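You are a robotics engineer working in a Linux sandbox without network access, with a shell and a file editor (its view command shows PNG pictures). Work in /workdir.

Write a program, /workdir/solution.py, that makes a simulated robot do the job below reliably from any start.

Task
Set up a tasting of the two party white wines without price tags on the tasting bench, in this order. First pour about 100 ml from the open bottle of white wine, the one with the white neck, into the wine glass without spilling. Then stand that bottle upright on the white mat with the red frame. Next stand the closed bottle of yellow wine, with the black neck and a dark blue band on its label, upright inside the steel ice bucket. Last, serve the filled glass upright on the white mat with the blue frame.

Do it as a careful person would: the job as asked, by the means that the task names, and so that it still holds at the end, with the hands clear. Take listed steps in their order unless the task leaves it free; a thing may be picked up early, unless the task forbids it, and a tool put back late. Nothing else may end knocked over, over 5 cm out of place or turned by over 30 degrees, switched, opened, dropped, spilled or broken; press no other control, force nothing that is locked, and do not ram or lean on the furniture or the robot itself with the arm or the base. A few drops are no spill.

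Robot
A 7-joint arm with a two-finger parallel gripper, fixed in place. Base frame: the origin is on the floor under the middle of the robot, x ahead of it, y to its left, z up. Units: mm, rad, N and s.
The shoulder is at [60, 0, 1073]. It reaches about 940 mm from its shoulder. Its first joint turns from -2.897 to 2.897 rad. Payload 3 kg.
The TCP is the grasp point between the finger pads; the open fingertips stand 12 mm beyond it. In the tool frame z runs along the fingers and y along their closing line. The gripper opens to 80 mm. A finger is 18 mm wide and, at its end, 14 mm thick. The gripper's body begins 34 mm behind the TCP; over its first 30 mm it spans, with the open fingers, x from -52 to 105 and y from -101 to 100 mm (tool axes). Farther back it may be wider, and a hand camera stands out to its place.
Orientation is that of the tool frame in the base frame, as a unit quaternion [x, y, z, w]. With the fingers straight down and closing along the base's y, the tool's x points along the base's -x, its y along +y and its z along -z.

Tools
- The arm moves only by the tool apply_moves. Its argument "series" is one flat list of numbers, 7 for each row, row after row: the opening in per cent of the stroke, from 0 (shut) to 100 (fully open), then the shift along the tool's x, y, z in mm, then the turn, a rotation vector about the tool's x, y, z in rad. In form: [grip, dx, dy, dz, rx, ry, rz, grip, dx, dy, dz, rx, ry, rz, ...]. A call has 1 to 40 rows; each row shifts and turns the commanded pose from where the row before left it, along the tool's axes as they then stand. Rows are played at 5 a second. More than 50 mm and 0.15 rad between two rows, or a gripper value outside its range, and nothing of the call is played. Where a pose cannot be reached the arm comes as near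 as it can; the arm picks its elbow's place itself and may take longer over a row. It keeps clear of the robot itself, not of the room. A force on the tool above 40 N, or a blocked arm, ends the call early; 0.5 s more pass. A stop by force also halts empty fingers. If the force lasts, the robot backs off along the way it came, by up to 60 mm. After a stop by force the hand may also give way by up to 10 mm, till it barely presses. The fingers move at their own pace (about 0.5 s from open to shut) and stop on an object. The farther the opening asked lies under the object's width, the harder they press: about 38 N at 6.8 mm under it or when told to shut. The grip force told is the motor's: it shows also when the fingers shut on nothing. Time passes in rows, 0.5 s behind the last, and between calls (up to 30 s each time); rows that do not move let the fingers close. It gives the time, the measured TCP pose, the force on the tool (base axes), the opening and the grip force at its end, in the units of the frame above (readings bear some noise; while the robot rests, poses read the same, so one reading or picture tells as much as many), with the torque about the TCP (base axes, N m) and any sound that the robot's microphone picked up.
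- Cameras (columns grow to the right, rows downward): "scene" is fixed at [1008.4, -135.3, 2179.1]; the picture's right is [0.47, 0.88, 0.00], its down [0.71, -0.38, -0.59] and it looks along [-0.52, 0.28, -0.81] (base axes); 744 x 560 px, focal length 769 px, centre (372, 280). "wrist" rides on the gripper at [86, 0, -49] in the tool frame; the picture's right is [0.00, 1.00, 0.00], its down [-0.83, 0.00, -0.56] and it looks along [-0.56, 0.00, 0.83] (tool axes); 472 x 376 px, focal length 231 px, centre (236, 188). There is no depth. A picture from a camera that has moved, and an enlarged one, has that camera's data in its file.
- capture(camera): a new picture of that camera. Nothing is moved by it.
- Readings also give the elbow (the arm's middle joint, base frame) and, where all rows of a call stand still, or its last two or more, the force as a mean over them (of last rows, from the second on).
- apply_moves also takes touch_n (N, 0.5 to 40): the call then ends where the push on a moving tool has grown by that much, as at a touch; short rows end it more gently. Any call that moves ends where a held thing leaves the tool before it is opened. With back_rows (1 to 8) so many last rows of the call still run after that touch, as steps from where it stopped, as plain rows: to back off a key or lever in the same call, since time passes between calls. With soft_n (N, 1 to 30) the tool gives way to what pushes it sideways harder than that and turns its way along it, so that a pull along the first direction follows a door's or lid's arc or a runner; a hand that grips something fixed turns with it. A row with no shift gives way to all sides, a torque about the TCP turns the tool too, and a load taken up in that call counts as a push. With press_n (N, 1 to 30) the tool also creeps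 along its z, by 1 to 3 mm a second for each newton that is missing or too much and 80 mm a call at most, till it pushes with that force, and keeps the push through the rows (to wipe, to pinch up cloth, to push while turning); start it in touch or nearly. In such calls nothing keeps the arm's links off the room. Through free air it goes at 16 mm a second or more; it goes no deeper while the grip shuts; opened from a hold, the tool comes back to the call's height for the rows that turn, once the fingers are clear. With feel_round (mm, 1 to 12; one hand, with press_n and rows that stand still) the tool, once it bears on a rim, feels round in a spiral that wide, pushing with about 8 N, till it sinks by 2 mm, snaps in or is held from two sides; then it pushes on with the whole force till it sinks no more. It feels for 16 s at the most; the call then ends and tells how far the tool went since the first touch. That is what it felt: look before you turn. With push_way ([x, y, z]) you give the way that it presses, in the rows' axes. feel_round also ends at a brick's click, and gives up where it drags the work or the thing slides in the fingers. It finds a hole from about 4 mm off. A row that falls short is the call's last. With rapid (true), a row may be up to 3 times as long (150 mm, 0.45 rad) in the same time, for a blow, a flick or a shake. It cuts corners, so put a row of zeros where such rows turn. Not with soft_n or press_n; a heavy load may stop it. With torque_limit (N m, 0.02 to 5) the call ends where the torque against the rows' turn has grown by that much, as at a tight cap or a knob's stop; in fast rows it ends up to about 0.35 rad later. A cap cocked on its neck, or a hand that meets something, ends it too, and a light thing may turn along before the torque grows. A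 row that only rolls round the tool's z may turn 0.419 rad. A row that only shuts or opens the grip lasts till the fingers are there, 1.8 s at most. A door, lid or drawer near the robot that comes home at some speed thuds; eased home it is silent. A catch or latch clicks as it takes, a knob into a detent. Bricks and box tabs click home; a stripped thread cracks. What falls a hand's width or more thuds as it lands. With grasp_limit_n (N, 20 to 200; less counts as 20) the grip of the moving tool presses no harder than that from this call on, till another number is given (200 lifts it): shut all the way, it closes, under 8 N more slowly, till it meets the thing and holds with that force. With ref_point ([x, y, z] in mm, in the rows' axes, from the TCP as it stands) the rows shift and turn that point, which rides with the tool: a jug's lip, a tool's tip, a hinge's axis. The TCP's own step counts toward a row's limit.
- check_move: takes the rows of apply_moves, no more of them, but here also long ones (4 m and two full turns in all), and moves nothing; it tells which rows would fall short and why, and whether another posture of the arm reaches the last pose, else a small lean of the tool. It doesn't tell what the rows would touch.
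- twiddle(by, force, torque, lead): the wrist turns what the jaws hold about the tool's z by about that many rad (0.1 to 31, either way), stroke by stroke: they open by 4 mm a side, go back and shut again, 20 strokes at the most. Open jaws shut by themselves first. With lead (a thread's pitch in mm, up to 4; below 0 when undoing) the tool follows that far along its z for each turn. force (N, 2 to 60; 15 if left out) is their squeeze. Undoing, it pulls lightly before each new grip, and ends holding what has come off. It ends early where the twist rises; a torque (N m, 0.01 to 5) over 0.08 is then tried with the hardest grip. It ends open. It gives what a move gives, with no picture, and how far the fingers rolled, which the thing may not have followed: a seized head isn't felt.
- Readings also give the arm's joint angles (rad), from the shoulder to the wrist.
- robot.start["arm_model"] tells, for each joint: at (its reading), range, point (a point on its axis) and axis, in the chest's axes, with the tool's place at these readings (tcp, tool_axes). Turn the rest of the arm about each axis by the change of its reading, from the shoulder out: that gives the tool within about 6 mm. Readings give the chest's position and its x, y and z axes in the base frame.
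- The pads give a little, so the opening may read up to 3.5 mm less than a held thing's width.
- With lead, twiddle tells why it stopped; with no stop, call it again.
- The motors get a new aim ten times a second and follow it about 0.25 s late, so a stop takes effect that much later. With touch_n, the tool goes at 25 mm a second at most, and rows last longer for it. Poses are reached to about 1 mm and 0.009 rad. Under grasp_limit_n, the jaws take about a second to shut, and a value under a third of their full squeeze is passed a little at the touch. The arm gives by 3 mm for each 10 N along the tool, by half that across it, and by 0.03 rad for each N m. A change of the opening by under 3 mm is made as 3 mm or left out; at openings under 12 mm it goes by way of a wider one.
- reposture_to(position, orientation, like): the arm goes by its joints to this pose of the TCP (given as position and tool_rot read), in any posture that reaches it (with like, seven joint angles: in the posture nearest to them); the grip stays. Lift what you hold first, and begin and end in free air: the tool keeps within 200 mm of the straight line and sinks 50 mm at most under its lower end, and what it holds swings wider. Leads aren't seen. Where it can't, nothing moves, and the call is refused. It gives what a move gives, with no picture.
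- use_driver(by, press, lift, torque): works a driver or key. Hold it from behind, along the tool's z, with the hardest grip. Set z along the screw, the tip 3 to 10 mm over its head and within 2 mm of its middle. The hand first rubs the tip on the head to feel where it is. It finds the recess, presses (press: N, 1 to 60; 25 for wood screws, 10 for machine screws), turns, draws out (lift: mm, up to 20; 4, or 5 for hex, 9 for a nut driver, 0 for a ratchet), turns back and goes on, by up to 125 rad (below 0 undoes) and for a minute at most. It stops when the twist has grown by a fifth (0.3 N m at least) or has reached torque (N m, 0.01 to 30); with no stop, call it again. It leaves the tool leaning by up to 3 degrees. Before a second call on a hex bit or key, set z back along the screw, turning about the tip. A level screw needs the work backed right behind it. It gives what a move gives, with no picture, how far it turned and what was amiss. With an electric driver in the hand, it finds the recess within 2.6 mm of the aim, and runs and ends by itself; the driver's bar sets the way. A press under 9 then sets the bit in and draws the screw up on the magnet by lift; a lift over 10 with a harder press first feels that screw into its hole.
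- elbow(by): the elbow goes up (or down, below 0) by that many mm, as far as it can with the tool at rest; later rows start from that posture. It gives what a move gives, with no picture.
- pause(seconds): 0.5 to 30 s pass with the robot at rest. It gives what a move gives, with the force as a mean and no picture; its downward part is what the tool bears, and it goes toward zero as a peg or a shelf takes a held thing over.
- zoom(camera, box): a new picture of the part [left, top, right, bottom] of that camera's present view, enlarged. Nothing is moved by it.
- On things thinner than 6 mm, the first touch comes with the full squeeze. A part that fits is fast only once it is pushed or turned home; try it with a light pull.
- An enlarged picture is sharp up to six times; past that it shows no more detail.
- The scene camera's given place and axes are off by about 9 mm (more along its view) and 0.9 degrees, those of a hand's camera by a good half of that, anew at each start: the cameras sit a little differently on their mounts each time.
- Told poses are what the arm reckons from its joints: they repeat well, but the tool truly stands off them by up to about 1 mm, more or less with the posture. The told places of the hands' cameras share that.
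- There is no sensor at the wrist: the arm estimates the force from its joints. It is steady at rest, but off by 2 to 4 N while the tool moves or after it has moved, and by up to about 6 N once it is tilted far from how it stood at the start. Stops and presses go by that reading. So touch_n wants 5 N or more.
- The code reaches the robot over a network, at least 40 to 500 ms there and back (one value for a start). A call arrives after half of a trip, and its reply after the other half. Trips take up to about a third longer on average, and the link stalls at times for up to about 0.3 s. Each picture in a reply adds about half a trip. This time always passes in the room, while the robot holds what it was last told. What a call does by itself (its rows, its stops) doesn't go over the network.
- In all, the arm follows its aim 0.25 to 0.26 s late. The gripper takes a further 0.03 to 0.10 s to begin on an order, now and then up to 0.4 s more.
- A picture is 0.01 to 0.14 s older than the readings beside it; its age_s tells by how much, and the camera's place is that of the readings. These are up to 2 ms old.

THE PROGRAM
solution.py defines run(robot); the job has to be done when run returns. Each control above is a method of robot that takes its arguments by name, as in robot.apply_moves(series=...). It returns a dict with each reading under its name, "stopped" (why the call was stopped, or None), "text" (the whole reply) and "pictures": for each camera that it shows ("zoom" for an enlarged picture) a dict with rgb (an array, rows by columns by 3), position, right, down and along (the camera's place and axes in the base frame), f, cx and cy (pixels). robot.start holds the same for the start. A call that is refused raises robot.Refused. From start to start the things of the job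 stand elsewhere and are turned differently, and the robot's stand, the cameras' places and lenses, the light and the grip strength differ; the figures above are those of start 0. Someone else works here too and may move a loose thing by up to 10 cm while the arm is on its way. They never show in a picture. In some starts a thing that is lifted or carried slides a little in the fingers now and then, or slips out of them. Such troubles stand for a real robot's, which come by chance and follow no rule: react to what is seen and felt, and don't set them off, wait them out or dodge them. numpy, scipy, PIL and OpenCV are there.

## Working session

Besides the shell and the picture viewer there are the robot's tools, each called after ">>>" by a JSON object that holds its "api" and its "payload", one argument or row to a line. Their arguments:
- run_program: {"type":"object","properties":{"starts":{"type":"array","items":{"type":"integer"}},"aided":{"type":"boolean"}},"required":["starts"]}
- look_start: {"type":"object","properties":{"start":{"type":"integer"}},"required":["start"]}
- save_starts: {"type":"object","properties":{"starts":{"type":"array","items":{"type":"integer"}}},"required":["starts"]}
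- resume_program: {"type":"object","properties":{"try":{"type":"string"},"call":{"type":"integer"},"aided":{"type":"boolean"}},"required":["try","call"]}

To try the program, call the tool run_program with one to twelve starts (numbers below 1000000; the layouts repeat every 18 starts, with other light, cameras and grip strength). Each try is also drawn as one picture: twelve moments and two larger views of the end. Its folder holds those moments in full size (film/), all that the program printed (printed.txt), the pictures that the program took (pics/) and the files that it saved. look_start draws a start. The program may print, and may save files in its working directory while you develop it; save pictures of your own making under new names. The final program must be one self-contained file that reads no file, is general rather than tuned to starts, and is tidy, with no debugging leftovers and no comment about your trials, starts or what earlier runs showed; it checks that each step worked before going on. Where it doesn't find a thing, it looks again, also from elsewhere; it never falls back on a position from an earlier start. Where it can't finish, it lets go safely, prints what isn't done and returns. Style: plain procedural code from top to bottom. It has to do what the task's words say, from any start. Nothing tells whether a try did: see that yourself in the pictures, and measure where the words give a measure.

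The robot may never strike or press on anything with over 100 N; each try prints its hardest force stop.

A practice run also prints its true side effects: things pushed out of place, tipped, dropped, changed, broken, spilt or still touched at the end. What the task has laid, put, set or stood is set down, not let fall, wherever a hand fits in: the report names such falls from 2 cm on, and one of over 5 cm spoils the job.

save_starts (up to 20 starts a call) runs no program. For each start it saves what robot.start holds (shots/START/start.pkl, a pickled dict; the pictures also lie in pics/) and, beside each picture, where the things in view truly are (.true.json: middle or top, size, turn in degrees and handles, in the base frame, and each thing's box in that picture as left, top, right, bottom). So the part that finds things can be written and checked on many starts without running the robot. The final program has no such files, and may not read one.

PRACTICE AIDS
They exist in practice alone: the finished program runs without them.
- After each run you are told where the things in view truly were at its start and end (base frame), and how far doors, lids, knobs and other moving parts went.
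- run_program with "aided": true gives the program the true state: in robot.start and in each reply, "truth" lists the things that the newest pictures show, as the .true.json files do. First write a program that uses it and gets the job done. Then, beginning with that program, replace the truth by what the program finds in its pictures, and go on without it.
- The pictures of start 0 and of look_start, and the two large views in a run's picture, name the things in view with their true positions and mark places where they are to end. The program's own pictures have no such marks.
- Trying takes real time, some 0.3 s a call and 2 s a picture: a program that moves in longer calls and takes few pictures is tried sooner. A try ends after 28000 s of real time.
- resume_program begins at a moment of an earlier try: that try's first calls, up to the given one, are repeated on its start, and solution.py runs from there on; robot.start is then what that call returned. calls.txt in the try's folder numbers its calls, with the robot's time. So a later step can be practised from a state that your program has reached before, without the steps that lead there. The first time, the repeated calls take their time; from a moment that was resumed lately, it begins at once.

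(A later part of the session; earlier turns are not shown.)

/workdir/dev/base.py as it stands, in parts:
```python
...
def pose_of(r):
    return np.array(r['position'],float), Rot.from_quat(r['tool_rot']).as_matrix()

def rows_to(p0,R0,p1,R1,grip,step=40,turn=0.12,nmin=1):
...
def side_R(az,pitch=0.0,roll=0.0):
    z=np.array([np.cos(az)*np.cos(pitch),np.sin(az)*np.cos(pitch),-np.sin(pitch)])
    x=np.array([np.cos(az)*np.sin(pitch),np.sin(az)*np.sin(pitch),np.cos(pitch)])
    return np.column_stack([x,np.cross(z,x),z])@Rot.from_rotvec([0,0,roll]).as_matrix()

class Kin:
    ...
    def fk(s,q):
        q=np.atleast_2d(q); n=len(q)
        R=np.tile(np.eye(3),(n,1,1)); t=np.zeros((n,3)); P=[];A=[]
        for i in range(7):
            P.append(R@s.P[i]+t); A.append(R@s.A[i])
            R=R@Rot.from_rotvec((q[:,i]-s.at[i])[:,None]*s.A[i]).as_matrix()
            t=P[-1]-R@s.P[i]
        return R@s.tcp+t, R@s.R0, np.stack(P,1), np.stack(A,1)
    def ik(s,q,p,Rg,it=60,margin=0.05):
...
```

View /workdir/pics/a.png

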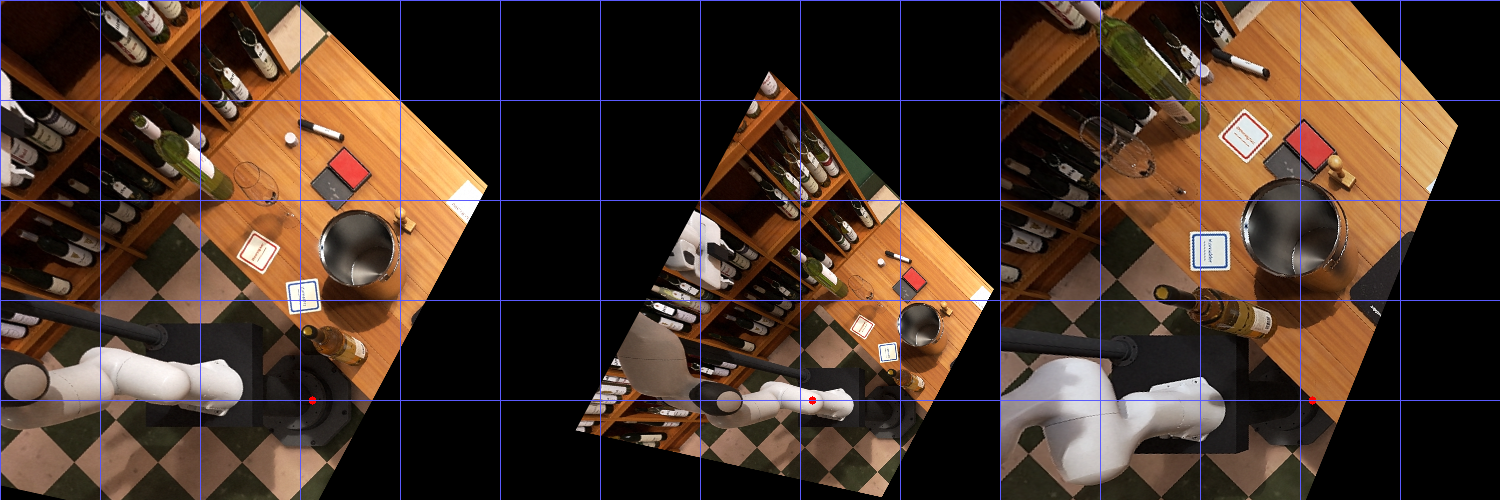

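```bash
cd /workdir; cat >> dev/base.py <<'EOF'

def proj(pic,X):
    d=np.asarray(X)-pic['position']; z=d@pic['along']
    return np.stack([pic['cx']+pic['f']*(d@pic['right'])/z,pic['cy']+pic['f']*(d@pic['down'])/z],-1)

class Bot:
    def __init__(s,robot,grip=100):
        s.robot=robot; s.r=robot.start; s.p,s.R=pose_of(s.r); s.grip=grip; s.log=[]
        s.scene=None
    def rec(s,tag,r,show=True):
        s.r=r; s.log.append((tag,s.p.copy(),s.R.copy(),r))
        if show:
            p,R=pose_of(r)
            extra=[l for l in r['text'].split('\n') if not l.startswith(('time_s','position','tool_rot','wrist_force','ft_t','width','grip_f','joint','elbow','chest','mean f'))]
            print(tag,'t',r['time_s'],'dp',(p-s.p).round(1),'dr',Rot.from_matrix(R@s.R.T).as_rotvec().round(3),'F',r.get('mean force',r['wrist_force']),'T',r['ft_torque'],'w',r['width'],r['grip_force'],'q',r['joint angles'],r['stopped'] or '',extra or '')
        return r
    def go(s,p=None,R=None,tag='go',step=40,turn=0.12,nmin=1,still=0,show=True,**kw):
        p=s.p if p is None else np.array(p,float); R=s.R if R is None else R
        rows=rows_to(s.p,s.R,p,R,s.grip,step,turn,nmin)+[[s.grip,0,0,0,0,0,0]]*still
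        for i in range(0,len(rows),40):
            r=s.robot.apply_moves(series=[float(v) for row in rows[i:i+40] for v in row],**kw)
        s.p,s.R=p,R
        return s.rec(tag,r,show)
    def play(s,poses,tag='play',show=True,**kw):
        rows=[]
        for p,R in poses:
            rows+=rows_to(s.p,s.R,p,R,s.grip,50,0.15); s.p,s.R=p,R
        for i in range(0,len(rows),40):
            r=s.robot.apply_moves(series=[float(v) for row in rows[i:i+40] for v in row],**kw)
        return s.rec(tag,r,show)
    def rep(s,p,R,q):
        r=s.robot.reposture_to(position=[float(v) for v in p],orientation=Rot.from_matrix(R).as_quat().tolist(),like=[float(v) for v in q])
        s.p,s.R=np.array(p,float),R
        return s.rec('rep',r)
    def pause(s,t,tag='pause',show=True):
        return s.rec(tag,s.robot.pause(seconds=t),show)
    def cap(s,cam):
        r=s.robot.capture(camera=cam); s.log.append(('cap',s.p.copy(),s.R.copy(),r))
        if cam=='scene': s.scene=r['pictures'][cam]
        return r['pictures'][cam]
    def zs(s,X,half):
        if s.scene is None: s.cap('scene')
        pic=s.scene; u,v=proj(pic,X); h=half*pic['f']/((X-pic['position'])@pic['along'])
        r=s.robot.zoom(camera='scene',box=[int(u-h),int(v-h),int(u+h),int(v+h)]); s.log.append(('zoom',s.p.copy(),s.R.copy(),r))
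        return r['pictures']['zoom']
    def save(s): pickle.dump(s.log,open('log.pkl','wb'))

def best_q(K,p,R,n=150,seed=0):
    rng=np.random.default_rng(seed)
    Q,e=K.ik(rng.uniform(K.rng[:,0],K.rng[:,1],(n,7)),p,R,it=50,margin=0.1)
    Q=Q[e<2e-3]; P=K.fk(Q)[2]
    m=np.minimum(Q-K.rng[:,0],K.rng[:,1]-Q).min(1)-5*(P[:,3,2]<1200)-5*(Q[:,1]<-0.6)
    return Q[np.argmax(m)]
EOF
cat > dev/p2.py <<'EOF'
def run(robot):
    K=Kin(robot.start); b=Bot(robot)
    B=np.array([187,559,930.]); G=np.array([385,479,930.])
    az=np.radians(22); R=side_R(az); z=R[:,2]
    pre=B+[0,0,110]-z*130
    q=best_q(K,pre+[0,0,330],R); print(q)
    b.rep(pre+[0,0,330],R,q)
    b.zs(b.p-z*80,220)
    for k in range(1,7): b.go(pre+[0,0,330-55*k])
    b.cap('wrist'); b.zs(b.p-z*80,220)
    b.go(B+[0,0,110]-z*70); b.cap('wrist')
    b.go(B+[0,0,110]-z*5,step=10); b.pause(1); b.cap('wrist'); b.zs(b.p,120)
    b.grip=0; b.go(still=4,tag='shut'); b.pause(1)
    b.go(b.p+[0,0,30],step=8,tag='lift'); b.pause(1); b.go(); b.go(); b.cap('wrist')
    print(b.r['truth'])
    for i in range(3):
        b.go(b.p+[0,0,30],step=15,show=False); b.go(b.p-[0,0,30],step=15,show=False); b.pause(1.5,'down')
    for i in range(2):
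        b.go(b.p-[0,0,15],step=15,show=False); b.go(b.p+[0,0,15],step=15,show=False); b.pause(1.5,'up')
    b.go(b.p+[0,0,130]); b.pause(1)
    b.go(b.p-[0,0,130]);b.pause(1)
    b.save()
EOF
cat dev/base.py dev/p2.py > solution.py
```

```text
(no output)
```

>>> {"api": "run_program", "payload": {
  "starts": [0],
  "aided": true
}}

```text
start 0: the program crashed; ended at 5 s after 3 calls; force stops 0; side effects: none; picture: runs/003_start0/film.png
truly, at the start (base frame, mm): white wine bottle middle [187.0, 559.0, 1076.0], turned 136.0 degrees; wine glass middle [385.0, 479.0, 1032.0], turned -102.0 degrees; beer mat middle [295.0, 374.0, 931.0], turned 57.0 degrees; white wine bottle middle [576.0, 80.0, 1078.0], turned -79.0 degrees; ice bucket top [646.0, 308.0, 934.0], turned 132.0 degrees; beer mat middle [426.0, 245.0, 931.0], turned -83.0 degrees
truly, at the end (base frame, mm): white wine bottle middle [187.0, 559.0, 1076.0], turned 136.0 degrees; wine glass middle [385.0, 479.0, 1032.0], turned -102.0 degrees; beer mat middle [295.0, 374.0, 931.0], turned 57.0 degrees; white wine bottle middle [576.0, 80.0, 1078.0], turned -79.0 degrees; ice bucket top [646.0, 308.0, 934.0], turned 132.0 degrees; beer mat middle [426.0, 245.0, 931.0], turned -83.0 degrees
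[ 1.891 -0.279  0.075  2.084 -1.548  1.575 -1.336]
rep t 4.5 dp [-0.4 -0.   0. ] dr [0.001 0.    0.002] F [-0.2, -0.8, -1.1] T [0.06, -0.07, 0.07] w 79.9 0.2 q [1.789, -0.284, 0.161, 2.084, -1.529, 1.548, -1.339]  
Traceback (most recent call last):
  File "solution.py", line 106, in run
    b.zs(b.p-z*80,220)
    ~~~~^^^^^^^^^^^^^^
  File "solution.py", line 89, in zs
    r=s.robot.zoom(camera='scene',box=[int(u-h),int(v-h),int(u+h),int(v+h)]); s.log.append(('zoom',s.p.copy(),s.R.copy(),r))
Refused: -116 is not a number from 0 to 560
```

```bash
cd /workdir; python3 - <<'EOF'
s=open('dev/base.py').read()
s=s.replace("""        r=s.robot.zoom(camera='scene',box=[int(u-h)""","""        h=min(h,279); u=np.clip(u,h,744-h); v=np.clip(v,h,560-h)
        r=s.robot.zoom(camera='scene',box=[int(u-h)""")
open('dev/base.py','w').write(s)
EOF
cat dev/base.py dev/p2.py > solution.py
cat > dev/mont.py <<'EOF'
import sys,glob
from PIL import Image, ImageDraw
# usage: mont.py out cols cellw files...
out,cols,w=sys.argv[1],int(sys.argv[2]),int(sys.argv[3]); fs=sys.argv[4:]
h=int(w*0.78); rows=(len(fs)+cols-1)//cols
im=Image.new('RGB',(w*cols,h*rows))
for i,f in enumerate(fs):
    a=Image.open(f).convert('RGB'); s=min(w/a.width,h/a.height); a=a.resize((int(a.width*s),int(a.height*s)),Image.LANCZOS)
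    ImageDraw.Draw(a).text((3,3),f.split('/')[-1],fill=(0,255,255))
    im.paste(a,(w*(i%cols),h*(i//cols)))
im.save(out)
EOF
```

```text
(no output)
```

>>> {"api": "run_program", "payload": {
  "starts": [0],
  "aided": true
}}

```text
start 0: the program ran to its end; ended at 51 s after 43 calls; force stops 0; side effects: house white is still touched; picture: runs/004_start0/film.png
truly, at the start (base frame, mm): white wine bottle middle [187.0, 559.0, 1076.0], turned 136.0 degrees; wine glass middle [385.0, 479.0, 1032.0], turned -102.0 degrees; beer mat middle [295.0, 374.0, 931.0], turned 57.0 degrees; white wine bottle middle [576.0, 80.0, 1078.0], turned -79.0 degrees; ice bucket top [646.0, 308.0, 934.0], turned 132.0 degrees; beer mat middle [426.0, 245.0, 931.0], turned -83.0 degrees
truly, at the end (base frame, mm): white wine bottle middle [187.0, 559.0, 1106.0], turned 136.0 degrees; wine glass middle [385.0, 479.0, 1032.0], turned -102.0 degrees; beer mat middle [295.0, 374.0, 931.0], turned 57.0 degrees; white wine bottle middle [576.0, 80.0, 1078.0], turned -79.0 degrees; ice bucket top [646.0, 308.0, 934.0], turned 132.0 degrees; beer mat middle [426.0, 245.0, 931.0], turned -83.0 degrees; screw cap middle [397.0, 692.0, 939.0], turned 135.0 degrees; marker pen middle [482.0, 721.0, 939.0], turned 160.0 degrees; ink pad middle [538.0, 580.0, 938.0], turned 135.0 degrees
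135.0], 'handles': [[385.0, 479.0, 988.0]]}, {'name': 'beer mat', 'centre': [295.0, 374.0, 931.0], 'size': [94.0, 94.0, 2.0], 'yaw': 57.0, 'tilt': 0, 'foot_top_z': [930.0, 932.0]}, {'name': 'white wine bottle', 'centre': [576.0, 80.0, 1078.0], 'size': [75.0, 75.0, 296.0], 'yaw': -79.0, 'tilt': 0, 'foot_top_z': [930.0, 1226.0]}, {'name': 'ice bucket', 'top': [646.0, 308.0, 934.0], 'size': [116.0, 116.0], 'yaw': 132.0}, {'name': 'beer mat', 'centre': [426.0, 245.0, 931.0], 'size': [94.0, 94.0, 2.0], 'yaw': -83.0, 'tilt': 0, 'foot_top_z': [930.0, 932.0]}, {'name': 'screw cap', 'centre': [397.0, 692.0, 939.0], 'size': [32.0, 31.0, 19.0], 'yaw': 135.0, 'tilt': 0, 'foot_top_z': [930.0, 949.0]}, {'name': 'marker pen', 'centre': [482.0, 721.0, 939.0], 'size': [135.0, 20.0, 18.0], 'yaw': 160.0, 'tilt': 0, 'foot_top_z': [930.0, 948.0]}, {'name': 'ink pad', 'centre': [538.0, 580.0, 938.0], 'size': [110.0, 144.0, 16.0], 'yaw': 135.0, 'tilt': 0, 'foot_top_z': [930.0, 946.0]}]
down t 29.1 dp [ 0.3  0.1 -0.8] dr [-0.001 -0.     0.002] F [1.43, -1.99, -12.55] T [0.06, 0.02, 0.34] w 71.8 37.9 q [1.644, 0.115, 0.038, 2.321, -1.784, 1.395, -0.688]  
down t 33.2 dp [0.  0.1 0.2] dr [-0.002  0.001  0.002] F [-0.02, -2.46, -12.19] T [0.05, 0.07, 0.38] w 71.8 38.1 q [1.632, 0.115, 0.052, 2.321, -1.782, 1.396, -0.689]  
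down t 37.4 dp [ 0.   0.4 -0.1] dr [-0.002  0.003  0.002] F [0.62, -2.18, -12.07] T [0.04, 0.04, 0.28] w 71.8 38.1 q [1.618, 0.115, 0.066, 2.321, -1.784, 1.398, -0.689]  
up t 41.2 dp [-0.1  0.4 -0.4] dr [-0.     0.001  0.003] F [0.02, -2.28, -12.07] T [0.06, 0.0, 0.4] w 71.8 37.6 q [1.613, 0.115, 0.072, 2.321, -1.784, 1.398, -0.689]  
up t 44.9 dp [-0.3  0.5 -0.4] dr [-0.     0.001  0.003] F [0.74, -1.77, -10.72] T [-0.06, 0.22, 0.12] w 71.8 38.0 q [1.607, 0.117, 0.079, 2.32, -1.784, 1.4, -0.689]  
go t 46.4 dp [ 0.9  0.4 -0.5] dr [ 0.005 -0.002  0.002] F [1.5, -1.4, -11.3] T [0.02, 0.16, 0.09] w 71.8 37.6 q [1.569, -0.101, 0.099, 2.265, -1.731, 1.33, -0.951]  
pause t 48.0 dp [-0.1  0.1 -0.6] dr [-0.002  0.003  0.002] F [1.81, -1.08, -11.13] T [-0.02, 0.1, 0.18] w 71.8 38.2 q [1.569, -0.105, 0.099, 2.264, -1.723, 1.325, -0.963]  
go t 49.4 dp [ 0.  -0.7  0.2] dr [0.    0.    0.003] F [0.9, -3.9, -11.2] T [-0.09, 0.13, 0.37] w 71.8 38.2 q [1.686, 0.115, -0.003, 2.321, -1.778, 1.393, -0.688]  
pause t 51.0 dp [-0.1 -0.4  0. ] dr [-0.002  0.003  0.002] F [0.35, -2.93, -12.28] T [0.05, 0.11, 0.39] w 71.8 37.8 q [1.686, 0.113, -0.002, 2.321, -1.778, 1.391, -0.689]
```

```bash
cd /workdir; cut -c1-230 runs/004_start0/printed.txt | head -17; python3 dev/mont.py pics/a.png 4 480 $(ls runs/004_start0/pics/*.png | tail -n +4)
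```

```text
[ 1.891 -0.279  0.075  2.084 -1.548  1.575 -1.336]
rep t 4.5 dp [-0.4 -0.   0. ] dr [0.001 0.    0.002] F [-0.2, -0.8, -1.1] T [0.06, -0.07, 0.07] w 79.9 0.2 q [1.789, -0.284, 0.161, 2.084, -1.529, 1.548, -1.339]  
go t 5.9 dp [ 0.  -0.  -0.3] dr [0.    0.    0.003] F [-0.4, -2.7, -1.4] T [0.1, 0.11, 0.36] w 79.9 0.1 q [1.772, -0.265, 0.182, 2.183, -1.531, 1.545, -1.218]  
go t 6.9 dp [-0.2  0.6  0.1] dr [0.    0.    0.003] F [-0.8, -2.5, -1.5] T [0.13, 0.03, 0.36] w 79.9 0.0 q [1.812, -0.22, 0.152, 2.257, -1.541, 1.559, -1.103]  
go t 7.9 dp [ 0.1 -0.  -0.2] dr [-0.    -0.     0.006] F [0.5, -2.4, -0.1] T [0.01, 0.08, 0.38] w 79.9 0.0 q [1.796, -0.161, 0.173, 2.316, -1.543, 1.564, -0.983]  
go t 8.9 dp [ 0.  -0.   0.5] dr [-0.001 -0.     0.002] F [-0.8, -2.5, -1.6] T [0.07, -0.07, 0.2] w 79.9 0.0 q [1.782, -0.079, 0.192, 2.354, -1.548, 1.574, -0.862]  
go t 10.0 dp [-0.4  0.2 -0.3] dr [0.    0.    0.003] F [0.6, -1.8, -1.0] T [0.06, 0.05, 0.25] w 79.9 0.1 q [1.77, 0.026, 0.209, 2.374, -1.559, 1.59, -0.742]  
go t 11.0 dp [ 0.  -0.   0.4] dr [0.    0.    0.003] F [0.8, -2.1, -2.1] T [0.05, 0.04, 0.11] w 79.9 0.1 q [1.763, 0.147, 0.222, 2.372, -1.571, 1.611, -0.625]  
go t 12.4 dp [ 0.6 -0.2  0.1] dr [0.    0.    0.003] F [1.2, -2.2, -0.9] T [0.02, -0.01, 0.28] w 79.9 0.1 q [1.676, 0.152, 0.162, 2.361, -1.681, 1.518, -0.63]  
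go t 14.6 dp [ 0.8 -0.1  0.1] dr [-0.001 -0.     0.002] F [1.8, -2.1, -0.3] T [0.0, 0.21, 0.36] w 79.9 0.1 q [1.665, 0.18, 0.019, 2.318, -1.792, 1.41, -0.628]  
pause t 16.2 dp [ 0.6 -0.2  0.2] dr [ 0. -0.  0.] F [1.66, -2.03, -0.41] T [-0.02, 0.2, 0.35] w 79.9 0.0 q [1.665, 0.18, 0.019, 2.318, -1.792, 1.41, -0.628]  
shut t 18.4 dp [ 0.5 -0.   0.2] dr [0.001 0.    0.002] F [1.46, -1.92, -0.26] T [-0.01, 0.21, 0.33] w 71.8 38.0 q [1.665, 0.18, 0.019, 2.318, -1.792, 1.41, -0.628]  
pause t 20.0 dp [ 0.5 -0.   0.2] dr [0.    0.    0.003] F [1.47, -1.96, -0.26] T [-0.03, 0.15, 0.35] w 71.8 37.8 q [1.665, 0.18, 0.019, 2.318, -1.792, 1.41, -0.628]  
lift t 21.4 dp [ 0.5 -0.2 -0.7] dr [-0.002  0.003  0.002] F [0.1, -1.4, -11.6] T [0.11, 0.11, 0.13] w 71.8 37.9 q [1.656, 0.115, 0.026, 2.321, -1.782, 1.393, -0.688]  
pause t 23.1 dp [ 0.3 -0.1 -0.7] dr [-0.002  0.003  0.002] F [-0.03, -1.39, -11.47] T [0.1, 0.11, 0.1] w 71.8 38.3 q [1.656, 0.115, 0.026, 2.321, -1.782, 1.393, -0.688]  
go t 23.9 dp [ 0.3 -0.1 -0.7] dr [-0.     0.001  0.003] F [-0.04, -1.37, -11.47] T [0.11, 0.11, 0.12] w 71.8 37.9 q [1.656, 0.115, 0.026, 2.321, -1.782, 1.393, -0.688]  
go t 24.7 dp [ 0.3 -0.1 -0.7] dr [-0.     0.001  0.003] F [-0.03, -1.35, -11.47] T [0.11, 0.11, 0.11] w 71.8 37.6 q [1.656, 0.115, 0.026, 2.321, -1.782, 1.393, -0.688]  
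```

View /workdir/pics/a.png

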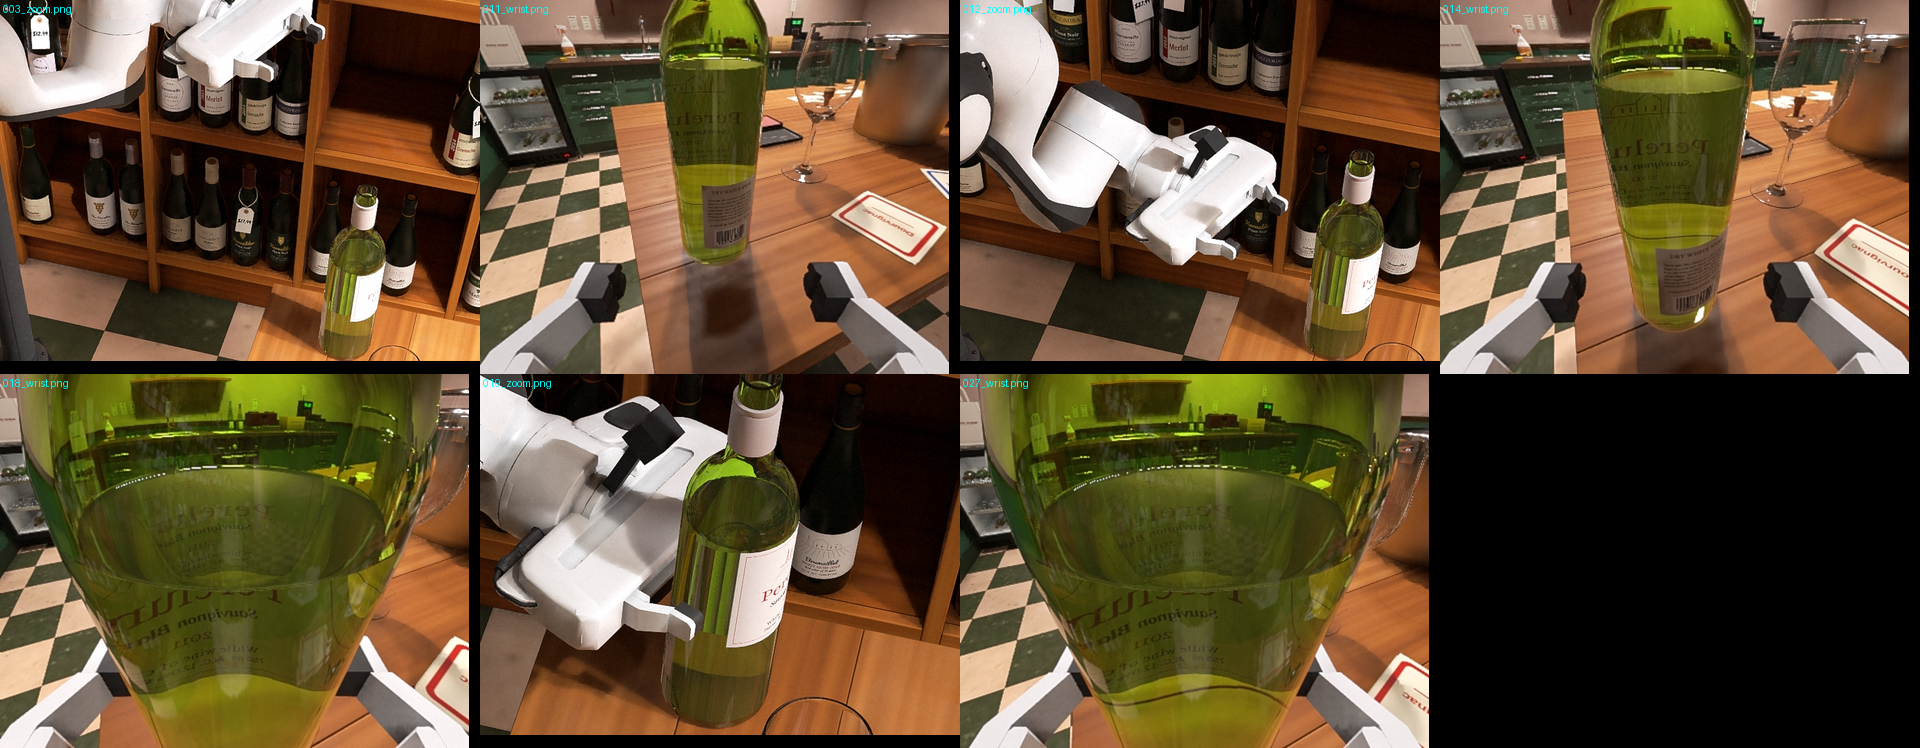

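```bash
cd /workdir; cat > dev/p3.py <<'EOF'
def run(robot):
    b=Bot(robot,grip=0)
    print(robot.start.keys())
    G=np.array([385,479,930.]); az=np.radians(22)
    b.R=side_R(az) if False else b.R
    lip=np.array([183,11,5.])
    def pose(th,L): 
        R=side_R(az,0,np.radians(th)); return L-R@lip,R
    y=side_R(az)[:,1]
    b.go(b.p+[0,0,40])
    L=G+[0,0,205+55]-y*14
    b.go(*pose(0,G+[0,0,293+70]-y*170))
    b.go(*pose(40,L+[0,0,30]-y*40),step=20,turn=0.08)
    b.go(*pose(60,L+[0,0,15]),step=20,turn=0.05)
    b.go(*pose(66,L),step=20,turn=0.03)
    b.pause(2)
    b.zs(G+[0,0,190],110)
    F0=b.r['mean force'][2]
    for th in np.arange(67,81,1.0):
        b.go(R=side_R(az,0,np.radians(th)),tag=f'roll{th}')
        out=[]
        for k in range(4):
            r=b.pause(0.5,show=False); out.append((r['time_s'],r['mean force'][2]))
            if 'sound' in r['text'] or 'heard' in r['text']: print(r['text'])
            if k==0: b.zs(G+[0,0,190],110)
        print('   ',out)
    b.cap('wrist')
    b.save()
EOF
cat dev/base.py dev/p3.py > solution.py
```

```text
(no output)
```

>>> {"api": "resume_program", "payload": {
  "try": "004_start0",
  "call": 43,
  "aided": true
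}}

```text
start 0: the program ran to its end; ended at 141 s after 93 calls; force stops 0; side effects: house white tipped; house white is still touched; picture: runs/005_start0/film.png
truly, at the start (base frame, mm): white wine bottle middle [187.0, 559.0, 1076.0], turned 136.0 degrees; wine glass middle [385.0, 479.0, 1032.0], turned -102.0 degrees; beer mat middle [295.0, 374.0, 931.0], turned 57.0 degrees; white wine bottle middle [576.0, 80.0, 1078.0], turned -79.0 degrees; ice bucket top [646.0, 308.0, 934.0], turned 132.0 degrees; beer mat middle [426.0, 245.0, 931.0], turned -83.0 degrees
truly, at the end (base frame, mm): white wine bottle middle [329.0, 618.0, 1132.0], turned -180.0 degrees; wine glass middle [385.0, 479.0, 1032.0], turned -102.0 degrees; beer mat middle [295.0, 374.0, 931.0], turned 57.0 degrees; white wine bottle middle [576.0, 80.0, 1078.0], turned -79.0 degrees; ice bucket top [646.0, 308.0, 934.0], turned 132.0 degrees; beer mat middle [426.0, 245.0, 931.0], turned -83.0 degrees; screw cap middle [397.0, 692.0, 939.0], turned 135.0 degrees; marker pen middle [482.0, 721.0, 939.0], turned 160.0 degrees; ink pad middle [538.0, 580.0, 938.0], turned 135.0 degrees
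1.4, -11.11), (82.7, -11.13), (83.8, -11.11), (85.0, -11.11)]
roll71.0 t 85.8 dp [-0.1 -0.2  0.1] dr [-0.002 -0.002 -0.002] F [0.1, -2.7, -11.3] T [-0.2, 0.03, 0.38] w 71.8 37.4 q [1.426, 0.271, -0.017, 1.96, -1.922, 1.147, 0.403]  
    [(86.9, -11.46), (88.2, -11.63), (89.3, -11.64), (90.5, -11.65)]
roll72.0 t 91.3 dp [ 0.4  0.4 -0.1] dr [ 0.    -0.002 -0.002] F [1.2, -2.0, -11.3] T [-0.15, 0.14, 0.35] w 71.8 38.2 q [1.426, 0.274, -0.017, 1.958, -1.925, 1.148, 0.424]  
    [(92.4, -11.26), (93.7, -11.29), (94.8, -11.29), (96.0, -11.29)]
roll73.0 t 96.8 dp [0.4 0.2 1. ] dr [-0.001 -0.002 -0.001] F [-0.3, -2.2, -11.1] T [-0.09, 0.09, 0.29] w 71.8 37.3 q [1.424, 0.271, -0.016, 1.958, -1.922, 1.147, 0.438]  
    [(97.9, -11.15), (99.2, -11.17), (100.3, -11.18), (101.5, -11.2)]
roll74.0 t 102.5 dp [-0.2 -0.2 -0.1] dr [-0.003 -0.007 -0.002] F [-0.1, -2.6, -13.0] T [-0.12, -0.19, 0.26] w 71.8 38.2 q [1.424, 0.272, -0.016, 1.962, -1.929, 1.152, 0.459]  
    [(103.6, -13.05), (104.9, -13.05), (106.0, -13.02), (107.1, -13.0)]
roll75.0 t 107.9 dp [0.1 0.4 0.2] dr [-0.    -0.003 -0.001] F [-0.5, -3.1, -13.3] T [0.04, -0.1, 0.26] w 71.8 38.0 q [1.424, 0.272, -0.014, 1.958, -1.925, 1.15, 0.476]  
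    [(109.0, -13.33), (110.4, -13.34), (111.5, -13.33), (112.6, -13.32)]
roll76.0 t 113.4 dp [0.2 0.6 0.1] dr [ 0.005 -0.002 -0.001] F [-0.1, -2.3, -12.4] T [0.13, -0.08, 0.27] w 71.8 38.2 q [1.422, 0.274, -0.012, 1.958, -1.925, 1.15, 0.497]  
    [(114.6, -12.38), (115.9, -12.39), (117.0, -12.36), (118.1, -12.36)]
roll77.0 t 118.9 dp [-0.2 -0.3 -0. ] dr [-0.003 -0.004 -0.001] F [-0.4, -2.7, -11.5] T [0.02, 0.16, 0.3] w 71.8 38.4 q [1.422, 0.271, -0.012, 1.96, -1.925, 1.15, 0.508]  
    [(120.0, -11.61), (121.4, -11.59), (122.5, -11.59), (123.6, -11.62)]
roll78.0 t 124.7 dp [ 0.5 -0.1  0.9] dr [-0.    -0.004 -0.001] F [0.8, -3.4, -11.5] T [-0.06, 0.08, 0.36] w 71.8 38.0 q [1.419, 0.271, -0.012, 1.96, -1.929, 1.15, 0.529]  
    [(125.8, -11.48), (127.1, -11.48), (128.2, -11.48), (129.4, -11.47)]
roll79.0 t 130.2 dp [-0.  -0.4  0.7] dr [ 0.001 -0.002 -0.002] F [0.8, -2.7, -12.4] T [-0.17, 0.01, 0.25] w 71.8 38.2 q [1.419, 0.271, -0.01, 1.962, -1.927, 1.148, 0.546]  
    [(131.3, -12.28), (132.6, -12.26), (133.8, -12.25), (134.9, -12.24)]
roll80.0 t 135.7 dp [0.6 0.2 0.3] dr [-0.001 -0.001 -0.002] F [-0.1, -2.3, -11.5] T [-0.01, 0.12, 0.31] w 71.8 37.6 q [1.417, 0.272, -0.009, 1.958, -1.925, 1.147, 0.562]  
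    [(136.8, -11.21), (138.1, -11.15), (139.2, -11.13), (140.4, -11.13)]
```

```bash
cd /workdir; cut -c1-200 runs/005_start0/printed.txt | head -14; fs=($(ls runs/005_start0/pics/*zoom.png)); python3 dev/mont.py pics/a.png 3 600 ${fs[0]} ${fs[5]} ${fs[11]} ${fs[13]} ${fs[14]} $(ls runs/005_start0/pics/*wrist.png | tail -1)
```

```text
dict_keys(['stopped', 'text', 'time_s', 'position', 'tool_rot', 'wrist_force', 'mean force', 'ft_torque', 'width', 'grip_force', 'joint angles', 'elbow', 'chest position', 'chest axes', 'truth', 'pict
go t 52.0 dp [ 0.1 -0.2 -0.3] dr [0. 0. 0.] F [-0.2, -0.8, -13.4] T [0.01, 0.11, 0.17] w 71.8 38.2 q [1.674, 0.037, 0.005, 2.316, -1.766, 1.372, -0.771]  
go t 53.6 dp [-0.2 -0.2  0.1] dr [ 0.001  0.    -0.004] F [0.9, -2.6, -11.5] T [-0.02, 0.08, 0.33] w 71.8 38.3 q [1.494, 0.284, -0.094, 1.979, -1.925, 1.141, -0.791]  
go t 56.2 dp [ 0.3  0.3 -0.2] dr [-0.001 -0.002 -0.   ] F [0.5, -1.2, -12.1] T [-0.16, -0.04, 0.17] w 71.8 37.6 q [1.457, 0.319, -0.054, 1.986, -1.951, 1.166, -0.056]  
go t 58.4 dp [0.5 0.2 0.5] dr [-0.001 -0.004  0.   ] F [0.7, -3.5, -12.0] T [0.01, 0.14, 0.45] w 71.8 38.4 q [1.433, 0.258, -0.033, 1.984, -1.936, 1.143, 0.23]  
go t 59.9 dp [0.1 0.  0.3] dr [-0.003 -0.004 -0.003] F [1.6, -1.8, -12.4] T [-0.12, 0.07, 0.1] w 71.8 37.6 q [1.431, 0.272, -0.023, 1.958, -1.923, 1.147, 0.316]  
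pause t 62.5 dp [ 0.2 -0.2  0.3] dr [-0.003 -0.004 -0.003] F [1.61, -1.76, -12.52] T [-0.13, 0.04, 0.1] w 71.8 38.5 q [1.431, 0.272, -0.023, 1.96, -1.923, 1.147, 0.318]  
roll67.0 t 63.7 dp [0.3 0.  0.2] dr [ 0.001 -0.001 -0.002] F [1.1, -1.9, -11.8] T [-0.2, 0.09, 0.25] w 71.8 37.9 q [1.429, 0.272, -0.023, 1.958, -1.923, 1.147, 0.339]  
    [(64.8, -11.88), (66.1, -11.88), (67.3, -11.87), (68.4, -11.9)]
roll68.0 t 69.2 dp [ 0.2 -0.1 -0. ] dr [ 0.002 -0.    -0.001] F [-0.1, -2.5, -12.6] T [-0.04, 0.01, 0.2] w 71.8 37.9 q [1.429, 0.272, -0.021, 1.958, -1.922, 1.147, 0.356]  
    [(70.3, -12.57), (71.8, -12.56), (72.9, -12.55), (74.0, -12.54)]
roll69.0 t 74.8 dp [0.3 0.  0.2] dr [-0.004 -0.004 -0.003] F [-0.6, -1.5, -11.0] T [-0.18, 0.2, 0.18] w 71.8 38.0 q [1.428, 0.272, -0.021, 1.958, -1.923, 1.147, 0.367]  
    [(75.9, -11.11), (77.3, -11.11), (78.4, -11.14), (79.5, -11.12)]
roll70.0 t 80.3 dp [-0.2 -0.6  0.2] dr [-0.    -0.003 -0.004] F [0.2, -2.4, -11.2] T [-0.14, 0.07, 0.18] w 71.8 38.2 q [1.428, 0.271, -0.019, 1.962, -1.923, 1.148, 0.389]  
```

View /workdir/pics/a.png

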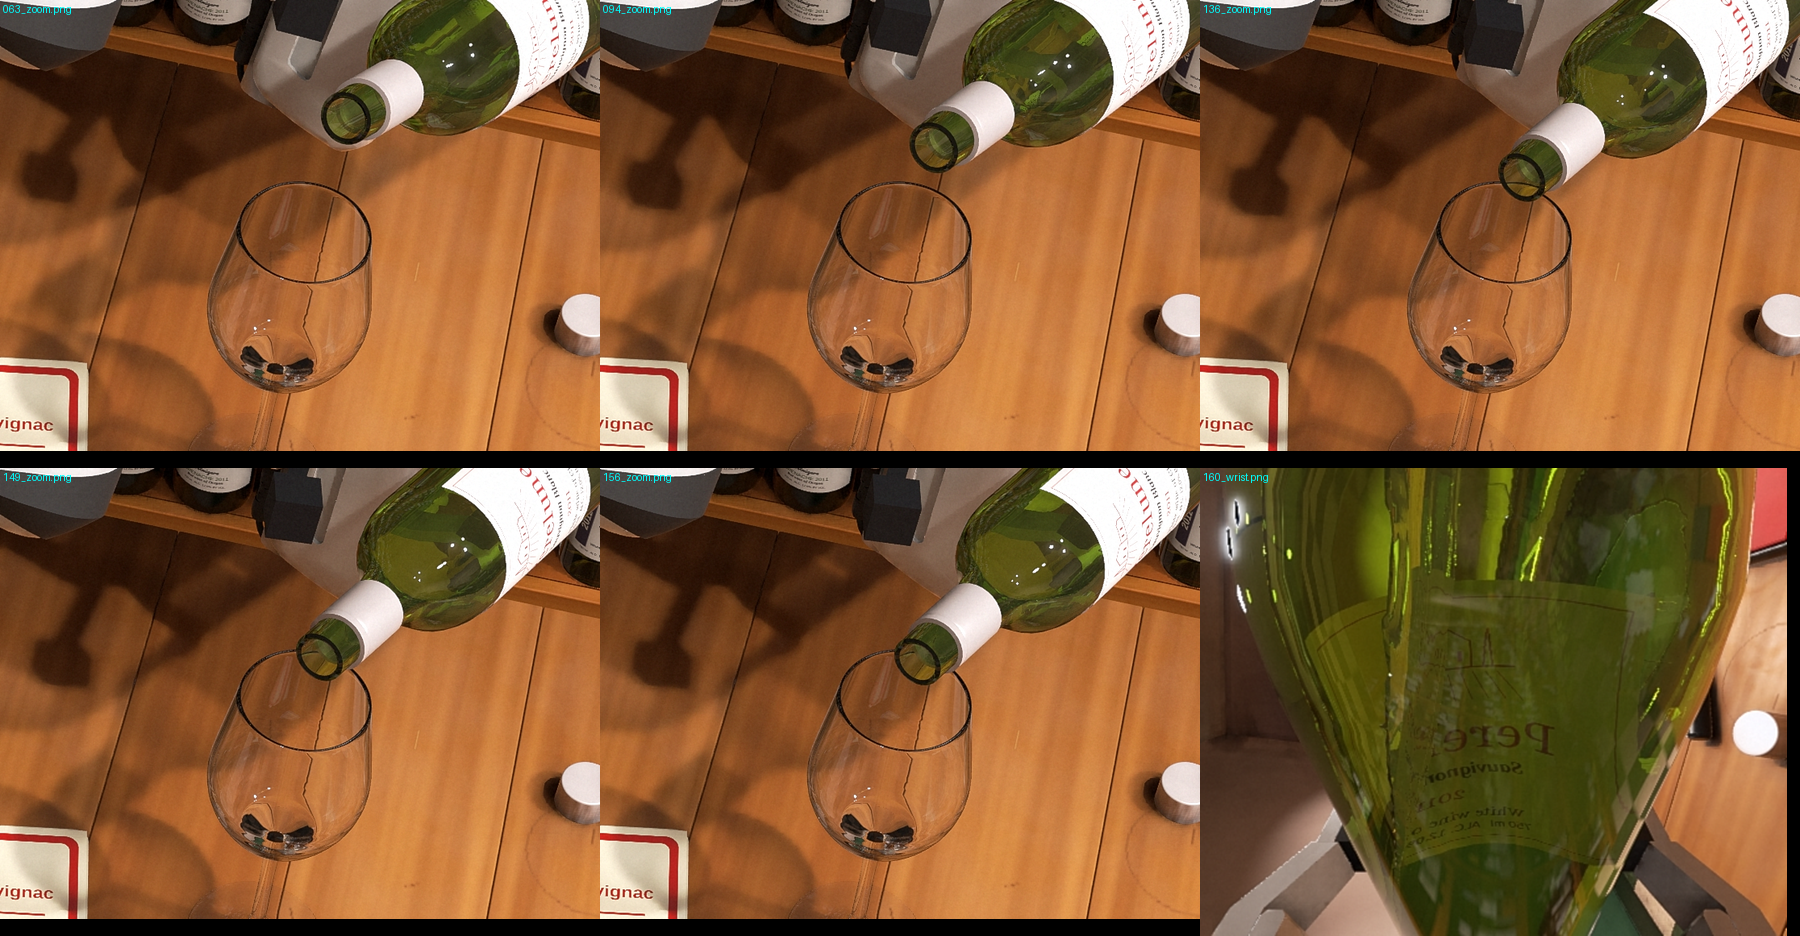

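```bash
cd /workdir; tail -3 runs/005_start0/calls.txt; wc -l runs/005_start0/calls.txt; cat > dev/p4.py <<'EOF'
def run(robot):
    b=Bot(robot,grip=0)
    G=np.array([385,479,930.]); az=np.radians(22)
    lip=np.array([183,11,5.])
    def pose(th,L): 
        R=side_R(az,0,np.radians(th)); return L-R@lip,R
    y=side_R(az)[:,1]
    L=G+[0,0,205+15]-y*10
    for th in np.arange(81,90,1.0):
        b.go(*pose(th,L),tag=f'roll{th}')
        out=[]
        for k in range(5):
            r=b.pause(0.5,show=False); out.append((r['time_s'],r['mean force'][2]))
            if 'sound' in r['text'] or 'heard' in r['text']: print(r['text'])
            if k==0: b.zs(G+[0,0,170],80)
        print('   ',out)
    b.go(*pose(70,L+[0,0,15]),turn=0.08)
    b.pause(1);b.zs(G+[0,0,170],80)
    b.go(*pose(40,L+[0,0,60]-y*40),step=20,turn=0.08)
    b.go(*pose(0,G+[0,0,293+70]-y*170))
    b.pause(1);b.zs(G+[0,0,170],80)
    b.cap('wrist')
    b.save()
EOF
cat dev/base.py dev/p4.py > solution.py
```

```text
134 139.2 s pause
135 140.4 s pause
136 140.5 s capture
136 runs/005_start0/calls.txt
```

>>> {"api": "resume_program", "payload": {
  "try": "005_start0",
  "call": 135,
  "aided": true
}}

```text
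start 0: the program ran to its end; ended at 211 s after 72 calls; force stops 0; side effects: house white is still touched; picture: runs/006_start0/film.png
truly, at the start (base frame, mm): white wine bottle middle [187.0, 559.0, 1076.0], turned 136.0 degrees; wine glass middle [385.0, 479.0, 1032.0], turned -102.0 degrees; beer mat middle [295.0, 374.0, 931.0], turned 57.0 degrees; white wine bottle middle [576.0, 80.0, 1078.0], turned -79.0 degrees; ice bucket top [646.0, 308.0, 934.0], turned 132.0 degrees; beer mat middle [426.0, 245.0, 931.0], turned -83.0 degrees
truly, at the end (base frame, mm): white wine bottle middle [317.0, 647.0, 1147.0], turned 136.0 degrees; wine glass middle [385.0, 479.0, 1032.0], turned -102.0 degrees; beer mat middle [295.0, 374.0, 931.0], turned 57.0 degrees; white wine bottle middle [576.0, 80.0, 1078.0], turned -79.0 degrees; ice bucket top [646.0, 308.0, 934.0], turned 132.0 degrees; beer mat middle [426.0, 245.0, 931.0], turned -83.0 degrees; screw cap middle [397.0, 692.0, 939.0], turned 135.0 degrees; marker pen middle [482.0, 721.0, 939.0], turned 160.0 degrees; ink pad middle [538.0, 580.0, 938.0], turned 135.0 degrees
41, 0.581]  
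    [(156.5, -10.8), (157.8, -10.73), (158.9, -10.7), (160.0, -10.65), (161.2, -10.64)]
roll84.0 t 162.0 dp [ 0.2 -0.1  0.9] dr [ 0.003 -0.005 -0.002] F [0.2, -3.5, -11.6] T [-0.05, 0.05, 0.31] w 71.8 38.0 q [1.415, 0.265, 0.0, 1.93, -1.911, 1.145, 0.595]  
    [(163.1, -11.5), (164.4, -11.39), (165.5, -11.37), (166.7, -11.33), (167.8, -11.3)]
roll85.0 t 168.6 dp [-0.1 -0.6  0.6] dr [ 0.002 -0.001 -0.001] F [-0.2, -3.5, -11.6] T [0.03, 0.01, 0.36] w 71.8 38.0 q [1.414, 0.26, 0.002, 1.93, -1.908, 1.141, 0.607]  
    [(169.7, -11.34), (171.0, -11.25), (172.2, -11.18), (173.3, -11.13), (174.4, -11.07)]
roll86.0 t 175.2 dp [0.4 0.2 0.7] dr [ 0.001  0.001 -0.003] F [-0.7, -1.9, -10.9] T [0.04, 0.07, 0.12] w 71.8 37.9 q [1.412, 0.258, 0.003, 1.925, -1.902, 1.138, 0.618]  
    [(176.3, -10.67), (177.6, -10.63), (178.8, -10.55), (179.9, -10.49), (181.0, -10.44)]
roll87.0 t 181.9 dp [-0.   0.   0.8] dr [ 0.004  0.002 -0.003] F [0.3, -2.7, -10.2] T [-0.09, 0.05, 0.19] w 71.8 38.0 q [1.41, 0.253, 0.005, 1.923, -1.901, 1.136, 0.63]  
    [(183.1, -10.2), (184.4, -10.09), (185.5, -10.01), (186.6, -9.94), (187.7, -9.9)]
roll88.0 t 188.6 dp [ 0.  -0.6  1. ] dr [ 0.002 -0.001 -0.002] F [-0.2, -1.9, -11.5] T [0.01, -0.14, 0.23] w 71.8 37.5 q [1.408, 0.248, 0.005, 1.925, -1.901, 1.136, 0.641]  
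    [(189.7, -11.22), (191.0, -11.14), (192.1, -11.06), (193.2, -11.0), (194.4, -10.95)]
roll89.0 t 195.2 dp [-0.   0.3  1.9] dr [ 0.004 -0.001 -0.001] F [-0.2, -3.0, -9.7] T [-0.01, 0.09, 0.21] w 71.8 37.9 q [1.407, 0.244, 0.007, 1.918, -1.895, 1.131, 0.651]  
    [(196.3, -9.34), (197.6, -9.11), (198.8, -9.03), (199.9, -8.96), (201.0, -8.91)]
go t 202.6 dp [ 0.1 -0.2  1.1] dr [ 0.006 -0.003  0.004] F [-0.6, -1.1, -9.8] T [-0.24, -0.02, 0.21] w 71.8 37.9 q [1.473, 0.288, -0.068, 1.967, -1.93, 1.145, 0.424]  
pause t 204.2 dp [ 0.2 -0.3  1.2] dr [ 0.005 -0.     0.002] F [-0.91, -1.38, -9.69] T [-0.23, -0.04, 0.18] w 71.8 37.6 q [1.471, 0.288, -0.068, 1.967, -1.932, 1.143, 0.424]  
go t 206.7 dp [ 0.1 -0.2  1. ] dr [ 0.005  0.    -0.003] F [0.0, -2.2, -7.8] T [-0.08, 0.05, 0.33] w 71.8 38.4 q [1.48, 0.326, -0.08, 2.0, -1.953, 1.166, -0.026]  
go t 208.6 dp [0.1 0.2 1.2] dr [ 0.008  0.003 -0.003] F [0.8, -3.4, -8.8] T [-0.07, 0.08, 0.32] w 71.8 37.9 q [1.489, 0.284, -0.091, 1.977, -1.927, 1.141, -0.787]  
pause t 210.2 dp [0.1 0.5 0.7] dr [ 0.004 -0.001 -0.001] F [0.33, -3.12, -9.26] T [0.07, 0.08, 0.26] w 71.8 37.4 q [1.491, 0.286, -0.091, 1.976, -1.927, 1.143, -0.789]
```

```bash
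cd /workdir; cut -c1-200 runs/006_start0/printed.txt | head -5; fs=($(ls runs/006_start0/pics/*zoom.png)); python3 dev/mont.py pics/a.png 3 600 ${fs[0]} ${fs[2]} ${fs[4]} ${fs[7]} ${fs[10]} $(ls runs/006_start0/pics/*wrist.png | tail -1)
```

```text
roll81.0 t 141.9 dp [-0.3 -0.7  0.8] dr [-0.002 -0.008 -0.001] F [0.3, -1.5, -11.8] T [-0.04, 0.07, 0.07] w 71.8 38.2 q [1.421, 0.276, -0.003, 1.939, -1.92, 1.152, 0.56]  
    [(143.1, -11.99), (144.6, -11.99), (145.7, -11.99), (146.8, -11.99), (147.9, -11.97)]
roll82.0 t 148.8 dp [-0.1 -0.5  0.6] dr [ 0.005 -0.004 -0.001] F [0.9, -2.9, -11.7] T [0.04, 0.18, 0.15] w 71.8 38.0 q [1.419, 0.272, -0.002, 1.936, -1.916, 1.15, 0.578]  
    [(149.9, -11.82), (151.2, -11.78), (152.3, -11.76), (153.5, -11.76), (154.6, -11.75)]
roll83.0 t 155.4 dp [ 0.1 -0.2  1.1] dr [ 0.     0.002 -0.002] F [1.1, -2.6, -10.8] T [-0.02, 0.25, 0.23] w 71.8 37.9 q [1.415, 0.269, 0.0, 1.93, -1.908, 1.141, 0.581]  
```

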